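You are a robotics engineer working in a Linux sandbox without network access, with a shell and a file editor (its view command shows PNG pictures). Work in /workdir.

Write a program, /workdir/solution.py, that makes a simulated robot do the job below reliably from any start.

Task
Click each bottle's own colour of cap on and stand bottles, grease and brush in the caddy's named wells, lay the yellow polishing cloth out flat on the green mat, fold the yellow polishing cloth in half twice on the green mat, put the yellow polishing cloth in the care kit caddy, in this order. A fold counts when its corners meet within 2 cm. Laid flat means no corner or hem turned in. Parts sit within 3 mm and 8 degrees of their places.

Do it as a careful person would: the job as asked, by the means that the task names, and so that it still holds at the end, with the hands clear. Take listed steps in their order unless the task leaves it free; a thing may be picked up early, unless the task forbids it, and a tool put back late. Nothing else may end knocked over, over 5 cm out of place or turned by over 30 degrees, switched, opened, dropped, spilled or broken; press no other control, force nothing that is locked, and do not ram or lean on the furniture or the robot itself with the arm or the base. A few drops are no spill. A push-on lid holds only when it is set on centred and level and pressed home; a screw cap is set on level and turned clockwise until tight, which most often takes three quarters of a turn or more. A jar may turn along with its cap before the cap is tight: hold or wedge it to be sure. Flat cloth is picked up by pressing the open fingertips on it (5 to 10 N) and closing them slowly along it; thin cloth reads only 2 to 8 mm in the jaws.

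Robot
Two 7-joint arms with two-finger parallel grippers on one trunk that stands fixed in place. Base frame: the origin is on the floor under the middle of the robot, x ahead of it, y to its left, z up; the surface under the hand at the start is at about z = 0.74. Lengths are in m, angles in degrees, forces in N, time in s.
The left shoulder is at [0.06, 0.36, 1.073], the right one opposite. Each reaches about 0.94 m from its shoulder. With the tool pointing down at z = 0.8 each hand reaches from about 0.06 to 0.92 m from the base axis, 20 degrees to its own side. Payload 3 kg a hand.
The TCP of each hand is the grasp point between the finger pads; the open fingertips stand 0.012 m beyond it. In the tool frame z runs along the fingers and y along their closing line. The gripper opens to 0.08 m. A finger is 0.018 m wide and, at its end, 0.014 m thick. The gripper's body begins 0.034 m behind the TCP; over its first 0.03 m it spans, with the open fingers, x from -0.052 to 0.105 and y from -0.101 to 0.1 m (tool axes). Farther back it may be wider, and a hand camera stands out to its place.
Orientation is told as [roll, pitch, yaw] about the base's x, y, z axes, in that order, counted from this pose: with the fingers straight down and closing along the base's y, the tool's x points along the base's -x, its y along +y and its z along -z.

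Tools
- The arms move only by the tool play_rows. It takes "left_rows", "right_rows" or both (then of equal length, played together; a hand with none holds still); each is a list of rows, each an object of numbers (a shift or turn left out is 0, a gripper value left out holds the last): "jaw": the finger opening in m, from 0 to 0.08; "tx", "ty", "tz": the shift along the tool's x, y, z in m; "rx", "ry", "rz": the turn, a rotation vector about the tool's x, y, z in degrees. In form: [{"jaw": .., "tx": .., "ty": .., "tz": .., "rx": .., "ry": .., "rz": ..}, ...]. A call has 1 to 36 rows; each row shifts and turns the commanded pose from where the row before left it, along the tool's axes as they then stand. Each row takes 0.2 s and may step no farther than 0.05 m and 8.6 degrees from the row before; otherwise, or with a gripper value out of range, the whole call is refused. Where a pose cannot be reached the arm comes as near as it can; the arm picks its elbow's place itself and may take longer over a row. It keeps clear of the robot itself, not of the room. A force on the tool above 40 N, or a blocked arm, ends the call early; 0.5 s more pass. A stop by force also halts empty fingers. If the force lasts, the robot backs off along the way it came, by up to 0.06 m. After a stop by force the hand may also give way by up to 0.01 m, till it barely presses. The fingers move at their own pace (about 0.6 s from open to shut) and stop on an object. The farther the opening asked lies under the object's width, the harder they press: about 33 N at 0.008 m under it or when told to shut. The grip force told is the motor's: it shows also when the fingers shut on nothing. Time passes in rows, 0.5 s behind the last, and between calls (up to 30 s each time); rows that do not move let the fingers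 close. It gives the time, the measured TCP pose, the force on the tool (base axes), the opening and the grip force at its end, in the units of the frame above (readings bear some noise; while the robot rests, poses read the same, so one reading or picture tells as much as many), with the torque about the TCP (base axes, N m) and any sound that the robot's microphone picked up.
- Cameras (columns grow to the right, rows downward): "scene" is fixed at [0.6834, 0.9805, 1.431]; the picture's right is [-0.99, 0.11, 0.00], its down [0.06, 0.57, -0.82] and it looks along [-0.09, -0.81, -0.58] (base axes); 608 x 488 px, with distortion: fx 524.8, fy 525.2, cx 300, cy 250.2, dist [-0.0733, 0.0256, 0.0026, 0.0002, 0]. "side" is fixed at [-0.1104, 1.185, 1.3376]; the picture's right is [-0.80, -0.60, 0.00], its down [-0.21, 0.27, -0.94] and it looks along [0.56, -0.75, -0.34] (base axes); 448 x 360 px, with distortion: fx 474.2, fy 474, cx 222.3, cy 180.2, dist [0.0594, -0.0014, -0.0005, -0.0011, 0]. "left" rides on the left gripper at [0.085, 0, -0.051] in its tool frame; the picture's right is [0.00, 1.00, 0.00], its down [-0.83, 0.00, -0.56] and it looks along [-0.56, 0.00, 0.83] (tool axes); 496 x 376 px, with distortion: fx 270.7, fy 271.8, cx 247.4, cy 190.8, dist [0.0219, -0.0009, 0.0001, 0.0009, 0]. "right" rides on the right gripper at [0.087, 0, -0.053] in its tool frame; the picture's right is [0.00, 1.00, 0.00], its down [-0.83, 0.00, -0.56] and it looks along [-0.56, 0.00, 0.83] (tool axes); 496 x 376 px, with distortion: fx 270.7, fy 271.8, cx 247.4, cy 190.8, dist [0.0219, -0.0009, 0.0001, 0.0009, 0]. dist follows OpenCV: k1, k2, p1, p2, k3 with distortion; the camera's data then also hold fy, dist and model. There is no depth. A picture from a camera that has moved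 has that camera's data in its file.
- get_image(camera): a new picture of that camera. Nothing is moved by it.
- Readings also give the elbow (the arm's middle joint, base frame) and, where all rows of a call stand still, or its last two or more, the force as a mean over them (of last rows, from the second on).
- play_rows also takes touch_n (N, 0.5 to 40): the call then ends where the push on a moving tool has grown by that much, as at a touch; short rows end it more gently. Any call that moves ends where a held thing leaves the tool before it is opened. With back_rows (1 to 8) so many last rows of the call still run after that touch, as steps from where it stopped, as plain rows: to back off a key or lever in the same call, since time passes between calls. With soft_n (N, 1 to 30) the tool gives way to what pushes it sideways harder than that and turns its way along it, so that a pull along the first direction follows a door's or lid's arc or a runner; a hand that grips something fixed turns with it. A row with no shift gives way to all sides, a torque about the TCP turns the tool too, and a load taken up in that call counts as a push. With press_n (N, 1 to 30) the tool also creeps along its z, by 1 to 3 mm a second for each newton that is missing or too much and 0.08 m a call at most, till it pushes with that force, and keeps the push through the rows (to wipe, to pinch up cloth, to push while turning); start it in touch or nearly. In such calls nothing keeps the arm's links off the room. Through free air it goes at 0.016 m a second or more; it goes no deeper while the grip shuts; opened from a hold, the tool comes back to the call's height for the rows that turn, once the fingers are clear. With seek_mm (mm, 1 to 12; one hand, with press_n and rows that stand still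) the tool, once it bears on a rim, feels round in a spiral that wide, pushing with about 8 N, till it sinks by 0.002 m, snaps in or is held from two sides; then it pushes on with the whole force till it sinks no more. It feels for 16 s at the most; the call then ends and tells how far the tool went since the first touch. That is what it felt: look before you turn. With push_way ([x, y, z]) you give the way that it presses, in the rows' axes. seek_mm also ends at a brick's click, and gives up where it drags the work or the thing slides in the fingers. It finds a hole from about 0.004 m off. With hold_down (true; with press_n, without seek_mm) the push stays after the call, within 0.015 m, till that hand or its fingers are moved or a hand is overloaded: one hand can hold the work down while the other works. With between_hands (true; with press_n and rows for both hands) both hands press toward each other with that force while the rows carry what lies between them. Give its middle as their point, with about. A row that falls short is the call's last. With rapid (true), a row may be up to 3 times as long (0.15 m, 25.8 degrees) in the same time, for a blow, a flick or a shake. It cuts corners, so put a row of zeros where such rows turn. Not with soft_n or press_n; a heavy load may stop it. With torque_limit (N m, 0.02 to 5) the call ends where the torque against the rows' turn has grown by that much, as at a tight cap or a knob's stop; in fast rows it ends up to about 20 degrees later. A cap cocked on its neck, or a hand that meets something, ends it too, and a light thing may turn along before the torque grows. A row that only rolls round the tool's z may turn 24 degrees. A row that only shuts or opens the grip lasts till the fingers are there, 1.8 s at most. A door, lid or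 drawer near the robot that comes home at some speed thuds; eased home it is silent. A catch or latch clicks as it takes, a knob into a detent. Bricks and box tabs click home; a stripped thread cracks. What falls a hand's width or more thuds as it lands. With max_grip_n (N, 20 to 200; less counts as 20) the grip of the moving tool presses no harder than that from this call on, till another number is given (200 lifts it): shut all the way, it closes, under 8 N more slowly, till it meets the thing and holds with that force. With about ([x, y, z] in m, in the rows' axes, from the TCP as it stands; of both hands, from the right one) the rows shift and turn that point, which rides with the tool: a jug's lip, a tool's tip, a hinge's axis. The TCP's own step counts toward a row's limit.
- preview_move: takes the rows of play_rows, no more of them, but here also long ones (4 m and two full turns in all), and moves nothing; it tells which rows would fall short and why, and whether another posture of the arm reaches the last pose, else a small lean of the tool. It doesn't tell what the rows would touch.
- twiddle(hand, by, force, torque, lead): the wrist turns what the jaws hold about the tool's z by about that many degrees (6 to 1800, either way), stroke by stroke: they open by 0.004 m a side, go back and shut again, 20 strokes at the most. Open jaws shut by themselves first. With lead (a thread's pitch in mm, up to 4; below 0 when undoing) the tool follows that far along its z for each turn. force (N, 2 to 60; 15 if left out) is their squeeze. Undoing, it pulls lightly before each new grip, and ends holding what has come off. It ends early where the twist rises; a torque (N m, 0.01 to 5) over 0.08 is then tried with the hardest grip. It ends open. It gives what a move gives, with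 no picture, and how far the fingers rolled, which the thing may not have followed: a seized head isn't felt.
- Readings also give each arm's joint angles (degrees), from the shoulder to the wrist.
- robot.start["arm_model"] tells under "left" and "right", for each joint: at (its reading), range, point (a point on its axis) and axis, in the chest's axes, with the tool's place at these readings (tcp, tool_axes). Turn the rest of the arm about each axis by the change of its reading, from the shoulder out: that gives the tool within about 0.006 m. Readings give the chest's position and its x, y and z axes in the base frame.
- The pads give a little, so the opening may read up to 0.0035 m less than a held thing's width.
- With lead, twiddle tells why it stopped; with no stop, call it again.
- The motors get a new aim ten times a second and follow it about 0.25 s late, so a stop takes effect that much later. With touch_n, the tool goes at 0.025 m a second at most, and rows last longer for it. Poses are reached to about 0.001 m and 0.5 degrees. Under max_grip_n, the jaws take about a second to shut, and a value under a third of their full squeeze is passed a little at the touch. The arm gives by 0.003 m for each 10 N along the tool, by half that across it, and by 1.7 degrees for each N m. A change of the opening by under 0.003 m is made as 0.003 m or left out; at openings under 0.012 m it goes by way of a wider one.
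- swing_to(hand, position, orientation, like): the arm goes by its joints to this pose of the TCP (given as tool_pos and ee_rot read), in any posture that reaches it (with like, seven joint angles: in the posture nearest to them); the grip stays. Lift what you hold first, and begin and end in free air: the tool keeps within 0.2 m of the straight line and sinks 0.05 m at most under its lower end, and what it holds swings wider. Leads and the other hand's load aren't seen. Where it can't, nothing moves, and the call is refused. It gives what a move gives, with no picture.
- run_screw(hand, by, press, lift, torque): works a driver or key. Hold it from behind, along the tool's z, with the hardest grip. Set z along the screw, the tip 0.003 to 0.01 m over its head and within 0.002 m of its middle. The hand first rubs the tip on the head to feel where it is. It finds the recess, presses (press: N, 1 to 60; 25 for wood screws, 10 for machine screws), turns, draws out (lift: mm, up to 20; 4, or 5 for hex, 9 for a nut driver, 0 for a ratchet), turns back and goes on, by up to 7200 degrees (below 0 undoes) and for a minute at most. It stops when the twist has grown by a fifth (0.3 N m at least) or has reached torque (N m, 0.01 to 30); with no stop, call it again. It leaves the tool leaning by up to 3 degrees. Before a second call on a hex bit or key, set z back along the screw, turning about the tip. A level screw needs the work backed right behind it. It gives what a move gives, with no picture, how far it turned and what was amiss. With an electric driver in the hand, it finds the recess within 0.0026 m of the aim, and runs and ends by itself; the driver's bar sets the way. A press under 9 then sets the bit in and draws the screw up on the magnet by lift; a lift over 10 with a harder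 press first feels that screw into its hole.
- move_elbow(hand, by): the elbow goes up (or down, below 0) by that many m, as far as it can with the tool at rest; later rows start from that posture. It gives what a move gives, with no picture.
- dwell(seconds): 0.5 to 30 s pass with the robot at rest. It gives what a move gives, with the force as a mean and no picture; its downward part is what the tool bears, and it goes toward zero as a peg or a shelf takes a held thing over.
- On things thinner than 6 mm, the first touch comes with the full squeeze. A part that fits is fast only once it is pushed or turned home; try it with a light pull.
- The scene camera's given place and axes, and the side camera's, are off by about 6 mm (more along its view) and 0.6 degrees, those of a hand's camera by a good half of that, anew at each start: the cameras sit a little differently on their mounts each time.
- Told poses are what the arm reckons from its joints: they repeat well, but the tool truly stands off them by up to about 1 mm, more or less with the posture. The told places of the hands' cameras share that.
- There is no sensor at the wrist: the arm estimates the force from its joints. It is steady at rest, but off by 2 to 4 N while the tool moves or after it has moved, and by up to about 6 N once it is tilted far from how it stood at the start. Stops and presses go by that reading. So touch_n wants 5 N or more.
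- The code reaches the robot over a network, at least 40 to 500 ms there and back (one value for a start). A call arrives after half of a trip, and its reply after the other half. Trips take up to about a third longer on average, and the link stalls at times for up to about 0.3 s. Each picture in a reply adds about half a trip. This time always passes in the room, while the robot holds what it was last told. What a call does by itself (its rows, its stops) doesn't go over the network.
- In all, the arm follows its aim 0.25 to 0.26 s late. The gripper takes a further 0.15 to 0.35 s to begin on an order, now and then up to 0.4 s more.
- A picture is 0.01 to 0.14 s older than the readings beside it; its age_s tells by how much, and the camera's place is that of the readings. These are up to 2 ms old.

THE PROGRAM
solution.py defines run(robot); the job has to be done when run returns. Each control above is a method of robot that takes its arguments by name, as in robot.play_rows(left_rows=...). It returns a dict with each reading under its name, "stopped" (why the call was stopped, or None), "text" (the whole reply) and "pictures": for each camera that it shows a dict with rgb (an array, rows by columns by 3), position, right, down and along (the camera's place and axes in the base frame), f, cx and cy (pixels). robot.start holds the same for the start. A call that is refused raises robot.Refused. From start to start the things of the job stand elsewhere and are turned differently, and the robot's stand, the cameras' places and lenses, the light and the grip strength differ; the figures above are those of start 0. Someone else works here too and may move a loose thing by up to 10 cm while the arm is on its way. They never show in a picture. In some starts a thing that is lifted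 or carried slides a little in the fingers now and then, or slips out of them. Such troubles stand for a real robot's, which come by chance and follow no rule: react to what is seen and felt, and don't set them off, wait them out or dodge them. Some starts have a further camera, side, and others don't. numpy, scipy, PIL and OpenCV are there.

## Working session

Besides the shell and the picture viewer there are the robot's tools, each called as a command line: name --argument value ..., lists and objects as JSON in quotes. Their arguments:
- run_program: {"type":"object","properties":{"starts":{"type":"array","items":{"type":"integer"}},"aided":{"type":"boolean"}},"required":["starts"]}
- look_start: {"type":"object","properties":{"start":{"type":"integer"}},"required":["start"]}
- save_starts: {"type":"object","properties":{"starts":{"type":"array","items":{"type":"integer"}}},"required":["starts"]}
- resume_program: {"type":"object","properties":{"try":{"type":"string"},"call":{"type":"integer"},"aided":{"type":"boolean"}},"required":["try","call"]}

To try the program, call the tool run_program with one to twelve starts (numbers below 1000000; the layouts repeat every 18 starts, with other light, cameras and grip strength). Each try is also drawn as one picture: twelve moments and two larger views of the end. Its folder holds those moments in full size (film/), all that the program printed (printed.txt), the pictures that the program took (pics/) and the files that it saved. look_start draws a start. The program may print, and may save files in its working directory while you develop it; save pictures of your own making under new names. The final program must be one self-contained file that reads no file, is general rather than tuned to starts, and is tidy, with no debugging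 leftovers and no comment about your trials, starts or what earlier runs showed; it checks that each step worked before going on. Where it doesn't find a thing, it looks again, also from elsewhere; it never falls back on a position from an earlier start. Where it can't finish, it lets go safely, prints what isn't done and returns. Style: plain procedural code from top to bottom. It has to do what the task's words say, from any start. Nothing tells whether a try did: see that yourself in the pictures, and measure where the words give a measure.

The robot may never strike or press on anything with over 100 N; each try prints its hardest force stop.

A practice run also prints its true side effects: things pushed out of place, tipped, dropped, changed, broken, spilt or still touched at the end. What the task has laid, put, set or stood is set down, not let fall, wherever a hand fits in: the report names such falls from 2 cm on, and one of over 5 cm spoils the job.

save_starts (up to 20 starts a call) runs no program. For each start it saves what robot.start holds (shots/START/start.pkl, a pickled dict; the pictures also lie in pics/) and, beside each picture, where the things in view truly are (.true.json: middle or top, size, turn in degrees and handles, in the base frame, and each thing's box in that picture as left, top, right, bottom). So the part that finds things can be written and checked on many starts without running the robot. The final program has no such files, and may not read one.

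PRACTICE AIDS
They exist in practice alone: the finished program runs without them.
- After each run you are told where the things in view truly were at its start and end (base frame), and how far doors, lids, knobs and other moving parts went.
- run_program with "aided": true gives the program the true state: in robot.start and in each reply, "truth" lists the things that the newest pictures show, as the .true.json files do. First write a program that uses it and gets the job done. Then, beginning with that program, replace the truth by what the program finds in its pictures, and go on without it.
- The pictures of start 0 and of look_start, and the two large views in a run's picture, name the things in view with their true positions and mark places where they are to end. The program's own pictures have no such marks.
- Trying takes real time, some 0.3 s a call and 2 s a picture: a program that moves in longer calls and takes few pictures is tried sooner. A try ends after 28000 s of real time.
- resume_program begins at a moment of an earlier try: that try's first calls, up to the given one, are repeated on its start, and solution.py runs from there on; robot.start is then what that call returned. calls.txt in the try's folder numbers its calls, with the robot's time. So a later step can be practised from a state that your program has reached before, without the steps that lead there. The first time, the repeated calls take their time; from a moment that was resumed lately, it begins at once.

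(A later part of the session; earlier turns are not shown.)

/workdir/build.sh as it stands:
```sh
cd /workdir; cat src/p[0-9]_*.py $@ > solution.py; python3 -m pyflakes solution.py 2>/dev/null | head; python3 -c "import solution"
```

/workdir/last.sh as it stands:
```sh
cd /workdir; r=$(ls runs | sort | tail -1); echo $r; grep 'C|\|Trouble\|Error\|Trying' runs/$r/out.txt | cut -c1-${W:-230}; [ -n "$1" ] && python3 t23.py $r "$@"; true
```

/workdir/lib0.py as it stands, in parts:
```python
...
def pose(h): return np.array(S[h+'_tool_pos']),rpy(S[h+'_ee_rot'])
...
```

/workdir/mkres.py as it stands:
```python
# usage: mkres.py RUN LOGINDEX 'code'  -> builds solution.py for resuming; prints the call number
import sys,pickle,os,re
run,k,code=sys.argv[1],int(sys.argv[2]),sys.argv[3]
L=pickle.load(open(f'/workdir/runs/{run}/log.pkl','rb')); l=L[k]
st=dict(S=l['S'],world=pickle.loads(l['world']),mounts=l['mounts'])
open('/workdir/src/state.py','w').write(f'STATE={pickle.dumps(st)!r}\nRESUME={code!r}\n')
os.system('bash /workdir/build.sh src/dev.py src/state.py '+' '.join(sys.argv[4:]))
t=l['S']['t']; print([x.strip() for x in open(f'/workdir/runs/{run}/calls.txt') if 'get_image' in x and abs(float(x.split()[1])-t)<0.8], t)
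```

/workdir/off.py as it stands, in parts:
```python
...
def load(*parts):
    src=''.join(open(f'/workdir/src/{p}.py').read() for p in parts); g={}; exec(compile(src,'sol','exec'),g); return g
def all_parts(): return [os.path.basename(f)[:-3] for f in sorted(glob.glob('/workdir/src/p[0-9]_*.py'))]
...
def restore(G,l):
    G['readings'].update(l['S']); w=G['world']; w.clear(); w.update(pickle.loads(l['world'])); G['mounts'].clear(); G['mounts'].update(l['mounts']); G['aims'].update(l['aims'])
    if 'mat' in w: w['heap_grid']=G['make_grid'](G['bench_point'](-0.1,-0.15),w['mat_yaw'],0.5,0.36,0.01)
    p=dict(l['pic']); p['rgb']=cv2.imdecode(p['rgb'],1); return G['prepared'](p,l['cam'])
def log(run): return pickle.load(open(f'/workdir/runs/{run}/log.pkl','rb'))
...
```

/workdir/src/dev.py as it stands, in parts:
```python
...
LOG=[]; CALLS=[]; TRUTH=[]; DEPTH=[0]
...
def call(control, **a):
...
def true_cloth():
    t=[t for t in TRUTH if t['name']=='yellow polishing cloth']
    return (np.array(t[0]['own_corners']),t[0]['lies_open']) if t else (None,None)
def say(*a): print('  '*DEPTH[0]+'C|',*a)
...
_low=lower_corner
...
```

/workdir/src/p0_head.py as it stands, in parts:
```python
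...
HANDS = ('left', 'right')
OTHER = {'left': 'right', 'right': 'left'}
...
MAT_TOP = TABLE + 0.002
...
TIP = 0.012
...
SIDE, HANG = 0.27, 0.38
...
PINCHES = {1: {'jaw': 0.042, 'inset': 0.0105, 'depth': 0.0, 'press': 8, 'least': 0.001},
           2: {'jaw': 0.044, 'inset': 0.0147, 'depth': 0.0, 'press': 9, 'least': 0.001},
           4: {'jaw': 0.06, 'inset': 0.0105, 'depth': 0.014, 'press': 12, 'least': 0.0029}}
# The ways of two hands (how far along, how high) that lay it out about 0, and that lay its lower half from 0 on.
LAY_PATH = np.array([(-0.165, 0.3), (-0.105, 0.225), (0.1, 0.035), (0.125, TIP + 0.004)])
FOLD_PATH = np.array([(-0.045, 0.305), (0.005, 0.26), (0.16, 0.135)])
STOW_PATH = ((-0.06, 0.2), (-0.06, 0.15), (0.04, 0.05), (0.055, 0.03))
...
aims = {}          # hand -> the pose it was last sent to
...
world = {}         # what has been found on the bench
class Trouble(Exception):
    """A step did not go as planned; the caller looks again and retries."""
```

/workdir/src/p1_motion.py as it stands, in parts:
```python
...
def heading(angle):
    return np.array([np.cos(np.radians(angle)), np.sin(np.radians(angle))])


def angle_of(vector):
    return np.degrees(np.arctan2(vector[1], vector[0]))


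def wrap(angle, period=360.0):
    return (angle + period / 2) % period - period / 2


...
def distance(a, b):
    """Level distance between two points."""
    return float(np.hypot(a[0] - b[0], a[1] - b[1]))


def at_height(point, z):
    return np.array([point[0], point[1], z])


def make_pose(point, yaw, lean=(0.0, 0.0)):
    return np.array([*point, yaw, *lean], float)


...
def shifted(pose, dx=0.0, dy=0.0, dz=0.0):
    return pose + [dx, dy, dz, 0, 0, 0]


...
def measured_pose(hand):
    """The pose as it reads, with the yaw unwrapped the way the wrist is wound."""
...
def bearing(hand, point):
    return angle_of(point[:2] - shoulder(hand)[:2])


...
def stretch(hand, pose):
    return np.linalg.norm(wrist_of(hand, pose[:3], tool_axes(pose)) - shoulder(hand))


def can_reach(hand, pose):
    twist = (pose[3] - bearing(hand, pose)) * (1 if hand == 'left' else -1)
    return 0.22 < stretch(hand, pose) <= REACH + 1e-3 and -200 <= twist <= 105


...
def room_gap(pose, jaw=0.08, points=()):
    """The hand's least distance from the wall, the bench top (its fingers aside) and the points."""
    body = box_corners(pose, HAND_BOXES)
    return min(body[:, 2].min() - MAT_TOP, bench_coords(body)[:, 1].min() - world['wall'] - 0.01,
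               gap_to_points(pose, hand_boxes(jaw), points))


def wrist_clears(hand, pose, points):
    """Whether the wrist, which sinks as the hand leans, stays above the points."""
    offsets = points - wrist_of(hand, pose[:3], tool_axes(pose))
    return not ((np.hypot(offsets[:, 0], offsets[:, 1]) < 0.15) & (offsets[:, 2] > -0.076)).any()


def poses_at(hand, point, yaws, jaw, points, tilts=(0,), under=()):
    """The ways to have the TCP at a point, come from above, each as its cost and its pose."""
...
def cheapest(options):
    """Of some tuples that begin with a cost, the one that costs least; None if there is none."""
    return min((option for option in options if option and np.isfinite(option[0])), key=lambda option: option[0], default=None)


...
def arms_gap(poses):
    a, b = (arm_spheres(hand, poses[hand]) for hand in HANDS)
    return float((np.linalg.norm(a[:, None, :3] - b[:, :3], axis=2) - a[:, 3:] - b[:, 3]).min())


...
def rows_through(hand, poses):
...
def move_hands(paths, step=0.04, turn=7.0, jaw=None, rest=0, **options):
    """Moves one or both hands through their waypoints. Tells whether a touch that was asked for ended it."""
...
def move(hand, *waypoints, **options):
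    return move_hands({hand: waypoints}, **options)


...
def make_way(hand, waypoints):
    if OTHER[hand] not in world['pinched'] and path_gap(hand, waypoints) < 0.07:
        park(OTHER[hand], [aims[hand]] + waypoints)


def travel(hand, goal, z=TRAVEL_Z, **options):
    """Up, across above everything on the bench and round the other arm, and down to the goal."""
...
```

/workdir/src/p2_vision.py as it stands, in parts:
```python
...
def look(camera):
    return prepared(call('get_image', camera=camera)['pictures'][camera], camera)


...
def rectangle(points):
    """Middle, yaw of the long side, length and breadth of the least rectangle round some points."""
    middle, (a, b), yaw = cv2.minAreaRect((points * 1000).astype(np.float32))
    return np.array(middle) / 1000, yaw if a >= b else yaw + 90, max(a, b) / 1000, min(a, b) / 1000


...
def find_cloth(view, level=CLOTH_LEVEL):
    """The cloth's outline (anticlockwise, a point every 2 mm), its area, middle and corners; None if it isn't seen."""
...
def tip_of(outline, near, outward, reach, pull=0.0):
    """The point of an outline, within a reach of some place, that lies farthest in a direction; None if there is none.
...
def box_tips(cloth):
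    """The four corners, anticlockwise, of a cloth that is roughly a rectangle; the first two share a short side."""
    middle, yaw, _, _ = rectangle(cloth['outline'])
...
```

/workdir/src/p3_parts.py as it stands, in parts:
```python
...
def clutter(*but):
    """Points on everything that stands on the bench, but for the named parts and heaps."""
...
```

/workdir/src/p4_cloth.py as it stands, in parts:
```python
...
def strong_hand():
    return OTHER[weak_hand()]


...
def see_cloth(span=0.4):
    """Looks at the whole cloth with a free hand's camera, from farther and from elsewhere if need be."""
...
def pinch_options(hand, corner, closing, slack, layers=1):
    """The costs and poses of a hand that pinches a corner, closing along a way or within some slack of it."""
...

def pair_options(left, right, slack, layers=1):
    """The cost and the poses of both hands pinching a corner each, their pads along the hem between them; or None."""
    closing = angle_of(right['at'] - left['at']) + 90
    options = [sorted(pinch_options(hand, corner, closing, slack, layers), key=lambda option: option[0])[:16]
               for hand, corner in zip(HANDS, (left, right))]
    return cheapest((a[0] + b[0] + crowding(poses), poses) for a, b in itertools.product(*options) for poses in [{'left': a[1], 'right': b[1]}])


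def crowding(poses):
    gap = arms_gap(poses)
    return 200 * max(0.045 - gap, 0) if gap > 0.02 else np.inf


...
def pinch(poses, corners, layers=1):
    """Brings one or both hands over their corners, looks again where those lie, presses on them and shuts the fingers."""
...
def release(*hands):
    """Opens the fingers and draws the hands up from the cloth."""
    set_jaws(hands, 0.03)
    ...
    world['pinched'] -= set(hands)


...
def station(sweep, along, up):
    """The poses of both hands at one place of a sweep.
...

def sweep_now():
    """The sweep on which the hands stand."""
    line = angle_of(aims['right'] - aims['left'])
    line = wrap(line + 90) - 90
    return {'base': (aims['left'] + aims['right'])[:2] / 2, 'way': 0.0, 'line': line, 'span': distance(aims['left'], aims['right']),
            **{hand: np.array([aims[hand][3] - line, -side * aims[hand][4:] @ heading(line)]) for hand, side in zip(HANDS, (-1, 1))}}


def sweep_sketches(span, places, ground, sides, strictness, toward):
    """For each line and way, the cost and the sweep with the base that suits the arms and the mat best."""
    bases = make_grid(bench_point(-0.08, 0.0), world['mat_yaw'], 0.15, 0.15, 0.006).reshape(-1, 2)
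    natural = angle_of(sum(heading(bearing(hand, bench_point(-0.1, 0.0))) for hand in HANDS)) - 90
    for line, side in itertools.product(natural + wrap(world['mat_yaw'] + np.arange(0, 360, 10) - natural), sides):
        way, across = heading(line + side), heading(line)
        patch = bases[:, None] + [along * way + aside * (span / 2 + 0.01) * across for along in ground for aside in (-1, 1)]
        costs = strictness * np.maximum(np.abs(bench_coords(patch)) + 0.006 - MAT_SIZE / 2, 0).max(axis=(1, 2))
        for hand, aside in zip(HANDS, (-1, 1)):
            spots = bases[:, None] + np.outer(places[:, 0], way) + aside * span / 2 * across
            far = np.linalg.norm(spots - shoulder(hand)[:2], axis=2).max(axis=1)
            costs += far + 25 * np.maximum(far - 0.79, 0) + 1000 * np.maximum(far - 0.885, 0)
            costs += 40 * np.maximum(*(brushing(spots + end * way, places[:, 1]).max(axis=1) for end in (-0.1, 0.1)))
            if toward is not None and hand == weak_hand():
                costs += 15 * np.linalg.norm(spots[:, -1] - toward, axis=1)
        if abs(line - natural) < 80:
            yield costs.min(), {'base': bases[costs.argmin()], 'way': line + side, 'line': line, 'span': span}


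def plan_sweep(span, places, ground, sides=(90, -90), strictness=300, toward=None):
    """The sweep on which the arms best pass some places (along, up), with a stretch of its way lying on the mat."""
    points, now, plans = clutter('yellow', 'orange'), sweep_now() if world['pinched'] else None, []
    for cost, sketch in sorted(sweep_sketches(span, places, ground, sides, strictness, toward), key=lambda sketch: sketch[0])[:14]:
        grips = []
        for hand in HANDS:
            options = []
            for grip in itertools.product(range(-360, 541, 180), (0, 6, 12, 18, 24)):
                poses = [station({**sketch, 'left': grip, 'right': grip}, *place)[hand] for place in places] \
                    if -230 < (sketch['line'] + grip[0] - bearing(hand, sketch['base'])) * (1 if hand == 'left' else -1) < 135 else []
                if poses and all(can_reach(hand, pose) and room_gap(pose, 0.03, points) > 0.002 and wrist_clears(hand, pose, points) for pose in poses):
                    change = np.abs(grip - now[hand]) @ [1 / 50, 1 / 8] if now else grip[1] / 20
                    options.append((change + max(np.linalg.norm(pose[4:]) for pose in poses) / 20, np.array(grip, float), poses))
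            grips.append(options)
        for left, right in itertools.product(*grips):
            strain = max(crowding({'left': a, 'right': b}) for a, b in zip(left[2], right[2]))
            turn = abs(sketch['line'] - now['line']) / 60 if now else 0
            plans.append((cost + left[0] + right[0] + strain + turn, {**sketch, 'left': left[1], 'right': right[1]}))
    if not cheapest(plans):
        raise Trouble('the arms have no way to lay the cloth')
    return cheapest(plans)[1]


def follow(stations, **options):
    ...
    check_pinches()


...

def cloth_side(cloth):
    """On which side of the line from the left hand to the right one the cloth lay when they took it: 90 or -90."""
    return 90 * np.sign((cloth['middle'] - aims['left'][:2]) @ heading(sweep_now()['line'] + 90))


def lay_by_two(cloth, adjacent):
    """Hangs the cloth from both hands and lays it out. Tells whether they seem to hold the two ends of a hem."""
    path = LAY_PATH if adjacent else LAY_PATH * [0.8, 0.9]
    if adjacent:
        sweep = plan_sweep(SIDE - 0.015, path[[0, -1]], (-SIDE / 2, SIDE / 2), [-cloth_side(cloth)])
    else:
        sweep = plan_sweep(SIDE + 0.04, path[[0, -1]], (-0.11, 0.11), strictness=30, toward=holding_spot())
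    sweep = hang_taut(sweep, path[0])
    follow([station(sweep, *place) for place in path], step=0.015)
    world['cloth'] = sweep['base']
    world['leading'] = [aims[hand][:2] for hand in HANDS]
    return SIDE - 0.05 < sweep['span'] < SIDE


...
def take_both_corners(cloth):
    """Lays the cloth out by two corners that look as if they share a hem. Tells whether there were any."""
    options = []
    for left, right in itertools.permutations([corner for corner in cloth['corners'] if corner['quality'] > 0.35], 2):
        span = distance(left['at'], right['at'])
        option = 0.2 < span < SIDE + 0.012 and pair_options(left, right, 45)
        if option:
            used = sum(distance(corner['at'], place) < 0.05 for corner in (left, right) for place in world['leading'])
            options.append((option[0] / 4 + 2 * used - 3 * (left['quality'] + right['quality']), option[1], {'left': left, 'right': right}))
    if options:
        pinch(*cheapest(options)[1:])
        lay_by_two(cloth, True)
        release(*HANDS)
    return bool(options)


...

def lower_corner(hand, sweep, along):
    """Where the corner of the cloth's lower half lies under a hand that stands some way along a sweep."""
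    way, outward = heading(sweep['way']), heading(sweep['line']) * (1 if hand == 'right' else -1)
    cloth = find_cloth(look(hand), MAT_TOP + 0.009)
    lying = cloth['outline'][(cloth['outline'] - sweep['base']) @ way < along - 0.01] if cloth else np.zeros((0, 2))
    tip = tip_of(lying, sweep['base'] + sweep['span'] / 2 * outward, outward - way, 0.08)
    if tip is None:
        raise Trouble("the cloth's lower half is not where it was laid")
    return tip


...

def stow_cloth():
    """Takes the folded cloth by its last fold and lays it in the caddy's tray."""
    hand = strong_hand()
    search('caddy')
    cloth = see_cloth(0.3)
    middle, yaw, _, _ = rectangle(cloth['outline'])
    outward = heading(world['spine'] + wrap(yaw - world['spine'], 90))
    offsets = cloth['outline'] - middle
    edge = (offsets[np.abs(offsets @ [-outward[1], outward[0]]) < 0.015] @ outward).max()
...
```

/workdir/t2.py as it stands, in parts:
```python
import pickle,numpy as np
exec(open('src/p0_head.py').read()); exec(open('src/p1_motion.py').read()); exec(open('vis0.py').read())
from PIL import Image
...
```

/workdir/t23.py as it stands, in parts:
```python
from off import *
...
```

View /workdir/v/a.png

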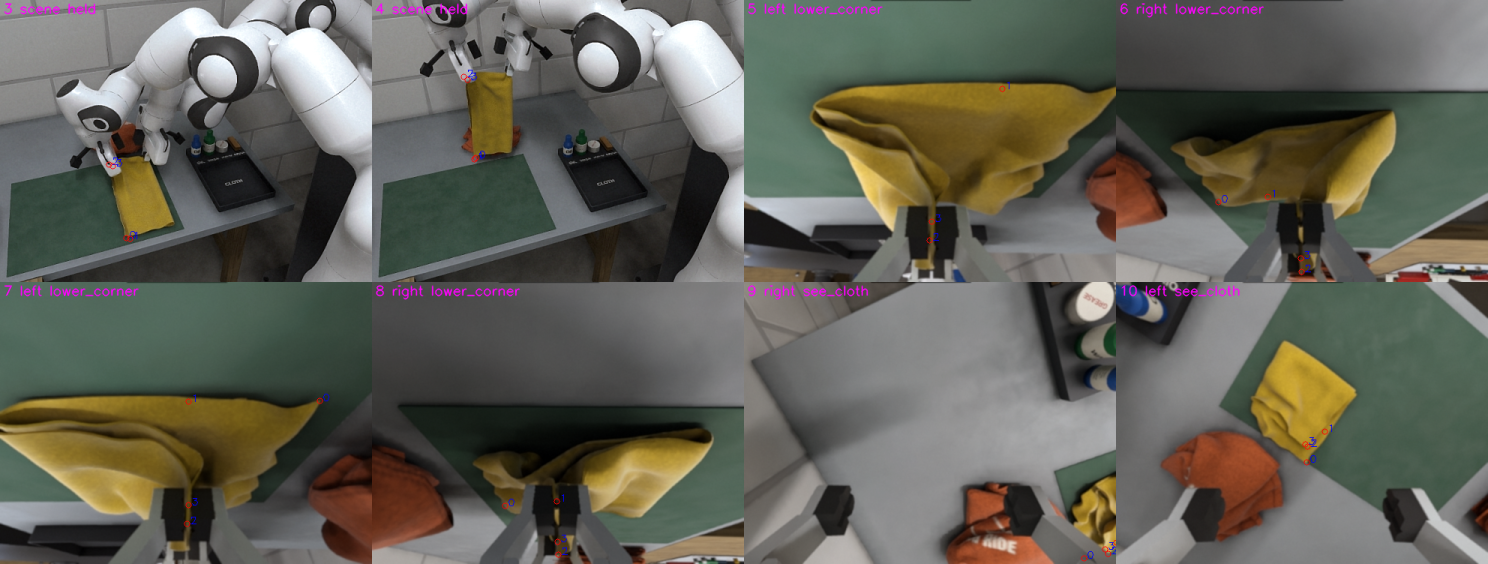

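```bash
cd /workdir && cp -r src src_bak2 && python3 - <<'E'
p='src/p0_head.py'; s=open(p).read()
s=s.replace("""# The ways of two hands (how far along, how high) that lay it out about 0, and that lay its lower half from 0 on.""","""# The ways of the hands (how far along, how high) that lay it out about 0, fold it on to a hem at 0, and stow it.""")
s=s.replace("FOLD_PATH = np.array([(-0.045, 0.305), (0.005, 0.26), (0.16, 0.135)])","FOLD_PATH = np.array([(0.18, 0.05), (0.18, 0.15), (0.13, 0.13), (0.08, 0.075), (0.04, 0.045), (0.0, 0.02)])")
open(p,'w').write(s)
p='src/p4_cloth.py'; s=open(p).read()
a=s.index("def pair_options"); b=s.index("def crowding")
s=s[:a]+'''def pair_options(left, right, slack, layers=1):
    """The costs and poses of both hands pinching a corner each, their pads along the hem between them."""
    closing = angle_of(right['at'] - left['at']) + 90
    options = [sorted(pinch_options(hand, corner, closing, slack, layers), key=lambda option: option[0])[:12]
               for hand, corner in zip(HANDS, (left, right))]
    pairs = [(a[0] + b[0] + crowding(poses), poses) for a, b in itertools.product(*options) for poses in [{'left': a[1], 'right': b[1]}]]
    return [pair for pair in pairs if np.isfinite(pair[0])]


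'''+s[b:]
a=s.index("def sweep_now"); b=s.index("def sweep_sketches")
s=s[:a]+'''def sweep_of(poses):
    """The sweep on which two hands stand."""
    line = wrap(angle_of(poses['right'] - poses['left']) + 90) - 90
    return {'base': (poses['left'] + poses['right'])[:2] / 2, 'way': 0.0, 'line': line, 'span': distance(poses['left'], poses['right']),
            **{hand: np.array([poses[hand][3] - line, -side * poses[hand][4:] @ heading(line)]) for hand, side in zip(HANDS, (-1, 1))}}


def strain(hand, poses, points):
    """What it costs a hand to pass through some poses of a sweep."""
    free = all(can_reach(hand, pose) and room_gap(pose, 0.03, points) > 0.002 and wrist_clears(hand, pose, points) for pose in poses)
    return max(np.linalg.norm(pose[4:]) for pose in poses) / 20 if free else np.inf


'''+s[b:]
s=s.replace('''                if poses and all(can_reach(hand, pose) and room_gap(pose, 0.03, points) > 0.002 and wrist_clears(hand, pose, points) for pose in poses):
                    change = np.abs(grip - now[hand]) @ [1 / 50, 1 / 8] if now else grip[1] / 20
                    options.append((change + max(np.linalg.norm(pose[4:]) for pose in poses) / 20, np.array(grip, float), poses))
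''','''                if poses and np.isfinite(strain(hand, poses, points)):
                    change = np.abs(grip - now[hand]) @ [1 / 50, 1 / 8] if now else grip[1] / 20
                    options.append((change + strain(hand, poses, points), np.array(grip, float), poses))
''')
s=s.replace('''            strain = max(crowding({'left': a, 'right': b}) for a, b in zip(left[2], right[2]))
''','''            crowded = max(crowding({'left': a, 'right': b}) for a, b in zip(left[2], right[2]))
''').replace("right[0] + strain + turn","right[0] + crowded + turn")
s=s.replace("sweep_now()","sweep_of(aims)")
s=s.replace('''def cloth_side(cloth):
    """On which side of the line from the left hand to the right one the cloth lay when they took it: 90 or -90."""
    return 90 * np.sign((cloth['middle'] - aims['left'][:2]) @ heading(sweep_of(aims)['line'] + 90))''','''def cloth_side(cloth, poses):
    """On which side of the line from the left hand to the right one the cloth lies: 90 or -90."""
    return 90 * np.sign((cloth['middle'] - poses['left'][:2]) @ heading(sweep_of(poses)['line'] + 90))''')
s=s.replace("[-cloth_side(cloth)]","[-cloth_side(cloth, aims)]")
s=s.replace("option = 0.2 < span < SIDE + 0.012 and pair_options(left, right, 45)","option = 0.2 < span < SIDE + 0.012 and cheapest(pair_options(left, right, 45))")
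a=s.index("def lower_corner"); b=s.index("def stow_cloth")
s=s[:a]+'''def folding_sweep(cloth, poses):
    """The sweep on which two hands fold the cloth, once they have pinched it."""
    sweep = sweep_of(poses)
    way = sweep['line'] - cloth_side(cloth, poses)
    return {**sweep, 'way': way, 'base': sweep['base'] - FOLD_PATH[0, 0] * heading(way)}


def folding_cost(cloth, poses, points):
    stations = [station(folding_sweep(cloth, poses), *place) for place in FOLD_PATH[[1, -1]]]
    return sum(strain(hand, [poses[hand] for poses in stations], points) for hand in HANDS) + max(map(crowding, stations))


def lower_corner(hand, near, outward, way):
    """Where the corner of the cloth's lower half lies that a hand is heading for."""
    cloth = find_cloth(look(hand), MAT_TOP + 0.004)
    lying = cloth['outline'][(cloth['outline'] - aims[hand][:2]) @ way < -0.01] if cloth else np.zeros((0, 2))
    tip = tip_of(lying, near, outward - way, 0.08)
    if tip is None:
        raise Trouble("the cloth's lower half is not where it was left")
    return tip


def on_lower_corners(sweep, layers):
    """The sweep, moved so that it ends on the corners of the lower half. The hand that holds a fold follows the other one."""
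    way, line, overhang = heading(sweep['way']), heading(sweep['line']), PINCHES[layers]['inset'] - 0.004
    ends, shifts = {hand: sweep['base'] + side * sweep['span'] / 2 * line for hand, side in zip(HANDS, (-1, 1))}, {}
    for hand, outward in zip(HANDS, (-line, line)):
        if layers == 1 or outward @ heading(world['spine']) < 0:
            shifts[hand] = lower_corner(hand, ends[hand], outward, way) - overhang * outward - ends[hand]
    left, right = (ends[hand] + shifts.get(hand, shifts.get(OTHER[hand])) for hand in HANDS)
    turn = wrap(angle_of(right - left) - sweep['line'])
    return {**sweep, 'base': (left + right) / 2, 'way': sweep['way'] + turn, 'line': sweep['line'] + turn,
            'span': min(distance(left, right), SIDE / layers - 2 * overhang)}


def fold(layers):
    """Takes a side by its corners, lifts it, and lays it over on to the opposite side."""
    cloth, points = see_cloth(), clutter('yellow', 'orange')
    tips = box_tips(cloth)
    sides = [(tips[k], tips[(k + 1) % 4]) for k in range(0, 4, layers)]
    best = cheapest((cost + folding_cost(cloth, poses, points), poses, {'left': left, 'right': right})
                    for side in sides for left, right in (side, side[::-1]) for cost, poses in pair_options(left, right, 0, layers))
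    if best is None:
        raise Trouble('the hands cannot get at a side of the cloth')
    pinch(*best[1:], layers)
    sweep = folding_sweep(cloth, aims)
    follow([station(sweep, *place) for place in FOLD_PATH[:2]], step=0.012)
    for place in FOLD_PATH[2:5]:
        follow([station(sweep, *place)], step=0.012)
        sweep = on_lower_corners(sweep, layers)
    follow([station(sweep, 0.013 + 0.005 * layers, 0.033), station(sweep, 0.001 + 0.005 * layers, TIP + 0.003 + 0.003 * layers)], step=0.008)
    release(*HANDS)
    world['cloth'], world['spine'] = sweep['base'] + SIDE / 4 * heading(sweep['way']), sweep['way']


def turn_strip():
    """Presses the open fingers on the once folded cloth and slides it to where both hands can fold it again."""
    hand, cloth, run = strong_hand(), see_cloth(), FOLD_PATH[0, 0]
    sweep = plan_sweep(SIDE / 2 - 0.03, np.array([(run, TIP), *FOLD_PATH[[1, -1]]]), (run + 0.02 - SIDE, run + 0.02))
    here, along, _, _ = rectangle(cloth['outline'])
    there, points = sweep['base'] + (run + 0.02 - SIDE / 2) * heading(sweep['way']), clutter('yellow', 'orange')
    starts, ends = (poses_at(hand, at_height(place, MAT_TOP + TIP), [yaw - 90, yaw + 90], 0.08, points)
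                    for place, yaw in ((here, along), (there, sweep['way'])))
    best = cheapest((a[0] + b[0] + abs(a[1][3] - b[1][3]) / 20, a[1], b[1]) for a, b in itertools.product(starts, ends))
    if best is None:
        raise Trouble('no hand can turn the cloth')
    _, start, end = best
    make_way(hand, [start, end])
    travel(hand, shifted(start, dz=0.05), jaw=0.08)
    move(hand, shifted(start, dz=0.01), step=0.015)
    call('play_rows', **{hand + '_rows': [{}] * 7}, press_n=7)
    aims[hand] = measured_pose(hand)
    move(hand, make_pose(at_height(end, aims[hand][2]), end[3]), step=0.006, turn=4, press_n=7)
    move(hand, shifted(end, dz=0.06), step=0.02)
    world['cloth'], world['spine'] = there, world['spine'] + end[3] - start[3]


'''+s[b:]
open(p,'w').write(s)
p='src/dev.py'; s=open(p).read()
s=s.replace("sweep_now()","sweep_of(aims)")
a=s.index("def lower_corner"); b=s.index("_again=")
s=s[:a]+'''def lower_corner(hand,near,outward,way):
    p=_low(hand,near,outward,way); C,_=true_cloth(); ax=np.array([way,outward])
    if C is not None: say('lower',hand,'#%d'%(len(LOG)-1),'shift',(1000*ax@(p-near)).round(),'true-seen',[(1000*np.r_[ax@(c[:2]-p),c[2]-MAT_TOP]).round().tolist() for c in C if distance(c,p)<0.04 and c[2]<MAT_TOP+0.028])
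    return p
_fold=fold
def fold(layers):
    _fold(layers); look('scene'); C,_=true_cloth(); ax=np.array([heading(world['spine']),heading(world['spine']+90)])
    if C is not None: say('folded #%d'%(len(LOG)-1),[(1000*np.r_[ax@(c[:2]-world['cloth'])+[SIDE/4,0],c[2]-MAT_TOP]).round().astype(int).tolist() for c in C])
'''+s[b:]
open(p,'w').write(s)
E
python3 mkres.py 034_start1 11 "world['spine']=world['mat_yaw']+180; fold(2); see_cloth(0.3)"
```

```text
['380 847.4 s get_image'] 847.2
```

resume_program --try "034_start1" --call 380 --aided true

```text
start 1: the program ran to its end; ended at 915 s after 35 calls; force stops 0; side effects: none; picture: runs/039_start1/film.png
truly, at the start (base frame, m): oil bottle middle [0.608, 0.11, 0.784], turned -133.0 degrees; wash bottle middle [0.654, 0.0, 0.789], turned 94.0 degrees; grease tub middle [0.544, 0.149, 0.759], turned -122.0 degrees; chain brush middle [0.477, 0.229, 0.758], turned -60.0 degrees; bottle cap middle [0.408, 0.288, 0.75], turned -146.0 degrees; bottle cap middle [0.438, 0.323, 0.75], turned 42.0 degrees; yellow polishing cloth middle [0.632, -0.114, 0.755], its own corners [[0.617, -0.138, 0.741], [0.556, -0.068, 0.741], [0.617, -0.172, 0.759], [0.7, -0.228, 0.741]], 28% lying open; green mat top [0.709, 0.38, 0.742], turned 135.0 degrees; care kit caddy top [0.377, 0.121, 0.744], turned -135.0 degrees; care kit caddy middle [0.408, 0.09, 0.751], turned -135.0 degrees; orange t-shirt middle [0.799, 0.089, 0.762], its own corners (two of the hem, then the upper outer ends) [[0.818, 0.141, 0.743], [0.8, 0.082, 0.742], [0.732, 0.11, 0.741], [0.911, 0.039, 0.741]], the middle of its top edge [0.792, 0.032, 0.742], 22% lying open
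truly, at the end (base frame, m): oil bottle middle [0.524, 0.071, 0.788], turned -133.0 degrees; wash bottle middle [0.493, 0.039, 0.793], turned 104.0 degrees; grease tub middle [0.46, 0.007, 0.763], turned -92.0 degrees; chain brush middle [0.429, -0.026, 0.762], turned -135.0 degrees; bottle cap middle [0.524, 0.071, 0.826], turned -167.0 degrees; bottle cap middle [0.493, 0.039, 0.836], turned 12.0 degrees; yellow polishing cloth middle [0.608, 0.3, 0.749], its own corners [[0.619, 0.393, 0.743], [0.608, 0.386, 0.747], [0.605, 0.397, 0.749], [0.624, 0.381, 0.75]], 27% lying open; green mat top [0.709, 0.38, 0.742], turned 135.0 degrees; care kit caddy top [0.377, 0.121, 0.744], turned -135.0 degrees; orange t-shirt middle [0.799, 0.089, 0.762], its own corners (two of the hem, then the upper outer ends) [[0.818, 0.141, 0.743], [0.8, 0.082, 0.742], [0.732, 0.11, 0.741], [0.911, 0.039, 0.741]], the middle of its top edge [0.792, 0.032, 0.742], 22% lying open; care kit caddy middle [0.408, 0.09, 0.751], turned -135.0 degrees
```

```bash
cd /workdir && bash last.sh 3:11 4 0.75
```

```text
039_start1
C| fold
  C| see #0 t848 open 0.49 area 0.53 box 0.290x0.139 gaps [11, 267, 269, 271, 274, 8] corners q0.43:- q0.75:3@6 q0.58:0@1 q0.60:-
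  C| again right #1 moved [4. 4.] true []
  C| again left #2 moved [ 3. -1.] true [[5.0, -1.0, 17.0], [-0.0, -2.0, 11.0]]
  C| pinch #3 l w2.6 c2[19, -1, -1] c3[15, 1, -1] r w2.3 
  C| lower left #4 shift [11. 31.] true-seen [[3.0, 5.0, 11.0], [1.0, -3.0, 8.0]]
  C| lower left #5 shift [-2.  9.] true-seen [[4.0, 7.0, 11.0], [2.0, -1.0, 8.0]]
  C| lower left #6 shift [1. 9.] true-seen [[2.0, 8.0, 11.0], [1.0, -1.0, 8.0]]
C| folded #7 [[-3, 73, 1], [-6, 60, 5], [-16, 66, 7], [9, 68, 8]]
C| see #9 t914 open 0.27 area 0.28 box 0.157x0.144 gaps [14, 16, 15, 12, 17, 25] corners q0.49:- q0.57:2@4 q0.36:- q0.46:-
```

View /workdir/v/a.png

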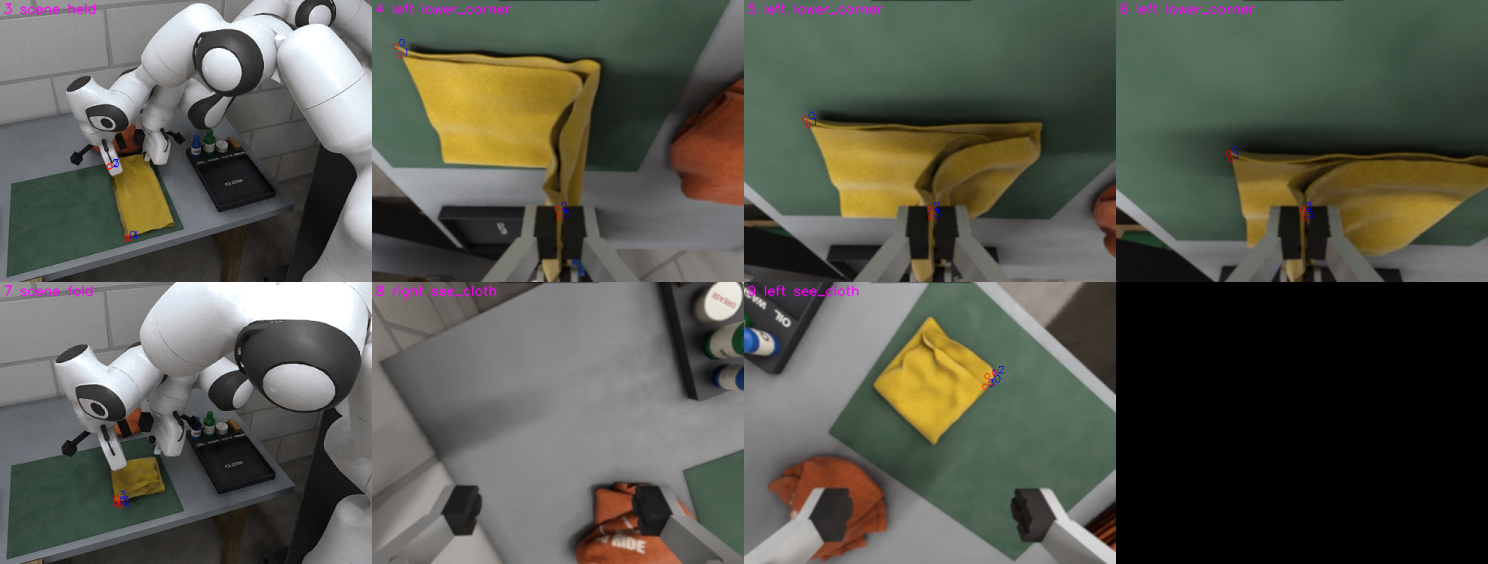

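```bash
cd /workdir && grep -n 'get_image' runs/039_start1/calls.txt | tail -8; cat >> src/exp2.py <<'E'
def corners_now(tag, sweep, cam='left'):
    look(cam); C,_=true_cloth(); ax=np.array([heading(sweep['way']),heading(sweep['line'])])
    say(tag,'#%d'%(len(LOG)-1),[(1000*np.r_[ax@(c[:2]-sweep['base']),c[2]-MAT_TOP]).round().astype(int).tolist() for c in C])
def land_test(up=0.021, along=0.011, opening=0.016, keep=1.0, pre=None):
    s=sweep_of(aims); way=s['line']+wrap(world['mat_yaw']-90-s['line']); way=s['line']+90*np.sign(wrap(way-s['line']))
    sweep={**s,'way':way,'base':s['base']-0.04*heading(way)}
    sweep=on_lower_corners(sweep,2)
    follow([station(sweep, along+0.012, up+0.012), station(sweep, along, up)], step=0.008)
    corners_now('landed',sweep)
    move_hands({h:[station(sweep,along-keep*opening/2,up)[h]]*2 for h in HANDS},jaw=opening)
    corners_now('opened',sweep)
    move_hands({h:[station(sweep,along-keep*opening/2,up+0.015)[h]] for h in HANDS},step=0.008)
    corners_now('raised',sweep)
    move_hands({h:[station(sweep,along-keep*opening/2,up+0.04)[h]] for h in HANDS},step=0.015)
    corners_now('clear',sweep); corners_now('clear',sweep,'right')
E
python3 mkres.py 039_start1 6 "land_test()" src/exp2.py
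```

```text
389:389 865.2 s get_image
393:393 873.9 s get_image
396:396 879.4 s get_image
398:398 882.2 s get_image
400:400 884.6 s get_image
404:404 895.0 s get_image
413:413 910.4 s get_image
415:415 914.4 s get_image
['400 884.6 s get_image'] 884.4
```

resume_program --try "039_start1" --call 400 --aided true

```text
start 1: the program ran to its end; ended at 892 s after 8 calls; force stops 0; side effects: none; picture: runs/040_start1/film.png
truly, at the start (base frame, m): oil bottle middle [0.608, 0.11, 0.784], turned -133.0 degrees; wash bottle middle [0.654, 0.0, 0.789], turned 94.0 degrees; grease tub middle [0.544, 0.149, 0.759], turned -122.0 degrees; chain brush middle [0.477, 0.229, 0.758], turned -60.0 degrees; bottle cap middle [0.408, 0.288, 0.75], turned -146.0 degrees; bottle cap middle [0.438, 0.323, 0.75], turned 42.0 degrees; yellow polishing cloth middle [0.632, -0.114, 0.755], its own corners [[0.617, -0.138, 0.741], [0.556, -0.068, 0.741], [0.617, -0.172, 0.759], [0.7, -0.228, 0.741]], 28% lying open; green mat top [0.709, 0.38, 0.742], turned 135.0 degrees; care kit caddy top [0.377, 0.121, 0.744], turned -135.0 degrees; care kit caddy middle [0.408, 0.09, 0.751], turned -135.0 degrees; orange t-shirt middle [0.799, 0.089, 0.762], its own corners (two of the hem, then the upper outer ends) [[0.818, 0.141, 0.743], [0.8, 0.082, 0.742], [0.732, 0.11, 0.741], [0.911, 0.039, 0.741]], the middle of its top edge [0.792, 0.032, 0.742], 22% lying open
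truly, at the end (base frame, m): oil bottle middle [0.524, 0.071, 0.788], turned -133.0 degrees; wash bottle middle [0.493, 0.039, 0.793], turned 104.0 degrees; grease tub middle [0.46, 0.007, 0.763], turned -92.0 degrees; chain brush middle [0.429, -0.026, 0.762], turned -135.0 degrees; bottle cap middle [0.524, 0.071, 0.826], turned -167.0 degrees; bottle cap middle [0.493, 0.039, 0.836], turned 12.0 degrees; yellow polishing cloth middle [0.606, 0.306, 0.749], its own corners [[0.614, 0.399, 0.743], [0.603, 0.392, 0.746], [0.601, 0.403, 0.749], [0.613, 0.389, 0.751]], 27% lying open; green mat top [0.709, 0.38, 0.742], turned 135.0 degrees; care kit caddy top [0.377, 0.121, 0.744], turned -135.0 degrees; care kit caddy middle [0.408, 0.09, 0.751], turned -135.0 degrees; orange t-shirt middle [0.799, 0.089, 0.762], its own corners (two of the hem, then the upper outer ends) [[0.818, 0.141, 0.743], [0.8, 0.082, 0.742], [0.732, 0.11, 0.741], [0.911, 0.039, 0.741]], the middle of its top edge [0.792, 0.032, 0.742], 22% lying open; folded orange t-shirt middle [0.94, 0.648, 0.792], turned -135.0 degrees; folded orange t-shirt middle [0.949, 0.638, 0.771], turned -134.0 degrees; folded orange t-shirt middle [0.945, 0.646, 0.75], turned -136.0 degrees
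on(sweep,along-keep*opening/2,up+0.04)[h]] for h in HANDS},step=0.015)
    ~~~~~~~~~~^^^^^^^^^^^^^^^^^^^^^^^^^^^^^^^^^^^^^^^^^^^^^^^^^^^^^^^^^^^^^^^^^^^^^^^^^^^^^^^^
  File "solution.py", line 326, in move_hands
    raise Trouble(stopped or 'an arm fell short')
<run_path>.Trouble: an arm fell short
```

```bash
cd /workdir && bash last.sh 0:6 3 1.0
```

```text
040_start1
C| lower left #0 shift [0. 9.] true-seen [[2.0, 7.0, 11.0], [0.0, -1.0, 8.0]]
C| landed #1 [[-6, -72, 3], [-8, -59, 6], [10, -69, 17], [12, -65, 18]]
C| opened #2 [[-12, -73, 2], [-15, -59, 5], [-3, -69, 24], [2, -64, 18]]
C| raised #3 [[-12, -71, 7], [-14, -60, 7], [-6, -66, 33], [0, -63, 23]]
    raise Trouble(stopped or 'an arm fell short')
<run_path>.Trouble: an arm fell short
```

View /workdir/v/a.png

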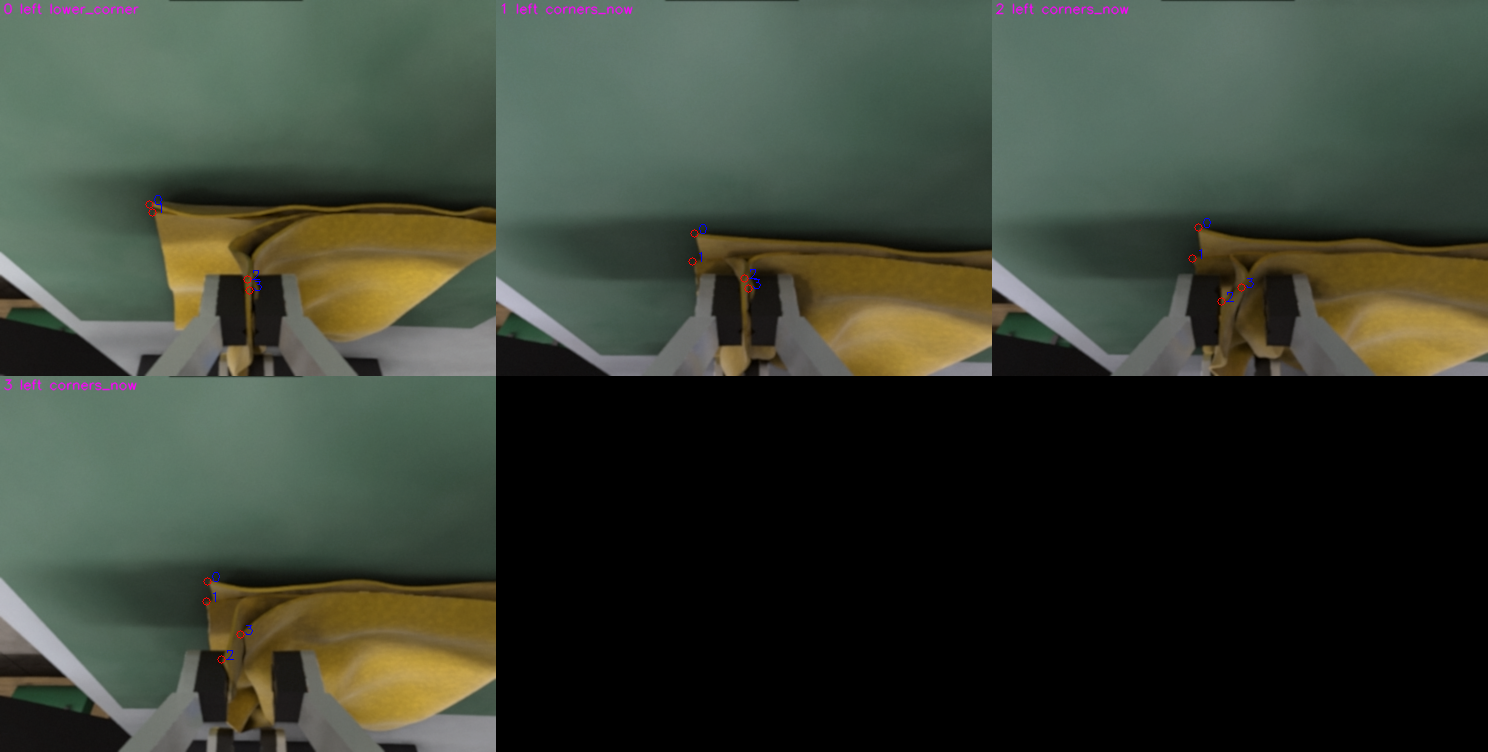

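```bash
cd /workdir && grep '!' runs/040_start1/out.txt | cut -c1-600; python3 - <<'E'
from off import *
G=load(*all_parts()); globals().update(G)
L=log('040_start1'); restore(G,L[0])
C=pickle.load(open('/workdir/runs/040_start1/calls.pkl','rb'))
for c in C:
    readings.update(c['S']); m={h:measured_pose(h) for h in HANDS}
    print(round(c['S']['t'],1),'gap %.3f'%arms_gap(m),[(h,m[h].round(3).tolist(),round(stretch(h,m[h]),3),np.round(c['S'][h+'_joint angles']).tolist(),np.round(np.array(c['S'][h+'_elbow']),2).tolist()) for h in HANDS])
print(C[-1]['aims'])
E
```

```text
! 891.8 ['right hand out of reach, approached as far as the arm can: row 1 (row 1: the arm would meet the other arm; short by 0.012 m and 0.0 degrees)']
887.2 gap 0.024 [('left', [0.614, 0.367, 0.762, -133.121, -8.278, -8.551], np.float64(0.507), [-30.0, 39.0, 27.0, 117.0, -15.0, 37.0, -127.0], [0.3, 0.46, 1.27]), ('right', [0.544, 0.295, 0.764, 47.42, 12.603, 13.001], np.float64(0.681), [51.0, 67.0, 5.0, 64.0, -12.0, 32.0, 13.0], [0.26, -0.11, 1.12])]
889.1 gap 0.024 [('left', [0.609, 0.373, 0.763, -133.121, -8.278, -8.551], np.float64(0.502), [-31.0, 39.0, 27.0, 118.0, -15.0, 37.0, -128.0], [0.3, 0.46, 1.27]), ('right', [0.54, 0.3, 0.763, 47.32, 12.625, 12.979], np.float64(0.683), [51.0, 67.0, 4.0, 63.0, -12.0, 32.0, 14.0], [0.26, -0.1, 1.12])]
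890.6 gap 0.026 [('left', [0.608, 0.372, 0.778, -133.11, -8.136, -8.547], np.float64(0.498), [-32.0, 37.0, 28.0, 119.0, -14.0, 38.0, -128.0], [0.29, 0.46, 1.28]), ('right', [0.538, 0.3, 0.777, 47.385, 13.091, 13.231], np.float64(0.678), [51.0, 65.0, 4.0, 66.0, -12.0, 32.0, 14.0], [0.26, -0.11, 1.13])]
891.8 gap 0.028 [('left', [0.609, 0.372, 0.79, -133.121, -8.278, -8.551], np.float64(0.498), [-32.0, 35.0, 29.0, 120.0, -14.0, 39.0, -129.0], [0.28, 0.46, 1.29]), ('right', [0.538, 0.3, 0.779, 47.385, 13.091, 13.231], np.float64(0.678), [51.0, 65.0, 4.0, 66.0, -12.0, 32.0, 14.0], [0.26, -0.11, 1.13])]
{'left': array([   0.60860226,    0.37239761,    0.803     , -133.12084442,
         -8.25454495,   -8.57384684]), 'right': array([ 0.53880226,  0.29989761,  0.803     , 47.4       , 12.68891252,
       13.17974438])}
```

```bash
cd /workdir && cat > src/exp3.py <<'E'

def run(r):
    global robot
    robot = r
    readings.update(robot.start); aims.update({hand: measured_pose(hand) for hand in HANDS})
    world.update(shoulders={hand: np.array(robot.start['arm_model'][hand]['point'][0]) for hand in HANDS}, pinched=set())
    rng = np.random.default_rng(int(abs(readings['left_tool_pos'][0]) * 1e4)); out = []
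    import pickle
    while len(out) < 130:
        base = np.array([rng.uniform(0.4, 0.75), rng.uniform(-0.1, 0.45)]); up = rng.choice([0.02, 0.08, 0.15, 0.3])
        natural = angle_of(sum(heading(bearing(hand, base)) for hand in HANDS)) - 90
        sweep = dict(base=base, way=0.0, line=natural + rng.uniform(-75, 75))
        for hand in HANDS: sweep[hand] = (rng.choice([0, 180]), rng.choice([0, 6, 12, 18, 24]))
        if rng.random() < 0.7: sweep['left'] = (0, sweep['left'][1]); sweep['right'] = (180, sweep['right'][1])
        spans = np.arange(0.34, 0.025, -0.01)
        sts = [station({**sweep, 'span': s}, 0, up) for s in spans]
        if not all(can_reach(h, sts[k][h]) for h in HANDS for k in (0, -1)): continue
        if arms_gap(sts[0]) < 0.05: continue
        rows = {}
        for h in HANDS:
            mid = [aims[h] + (shifted(sts[0][h], dz=0.0) - aims[h]) * f for f in (0.33, 0.66)]
            rows[h + '_rows'] = rows_through(h, mid + [p[h] for p in sts])
        try: text = robot.preview_move(**rows)['text']
        except robot.Refused as e: text = 'refused ' + str(e)
        out.append((sweep, up, sts, text))
    pickle.dump((out, dict(readings, pictures=None, truth=None), world), open('prev.pkl', 'wb'))
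    print(out[0][3][:700])
E
bash build.sh src/exp3.py
```

```text
(no output)
```

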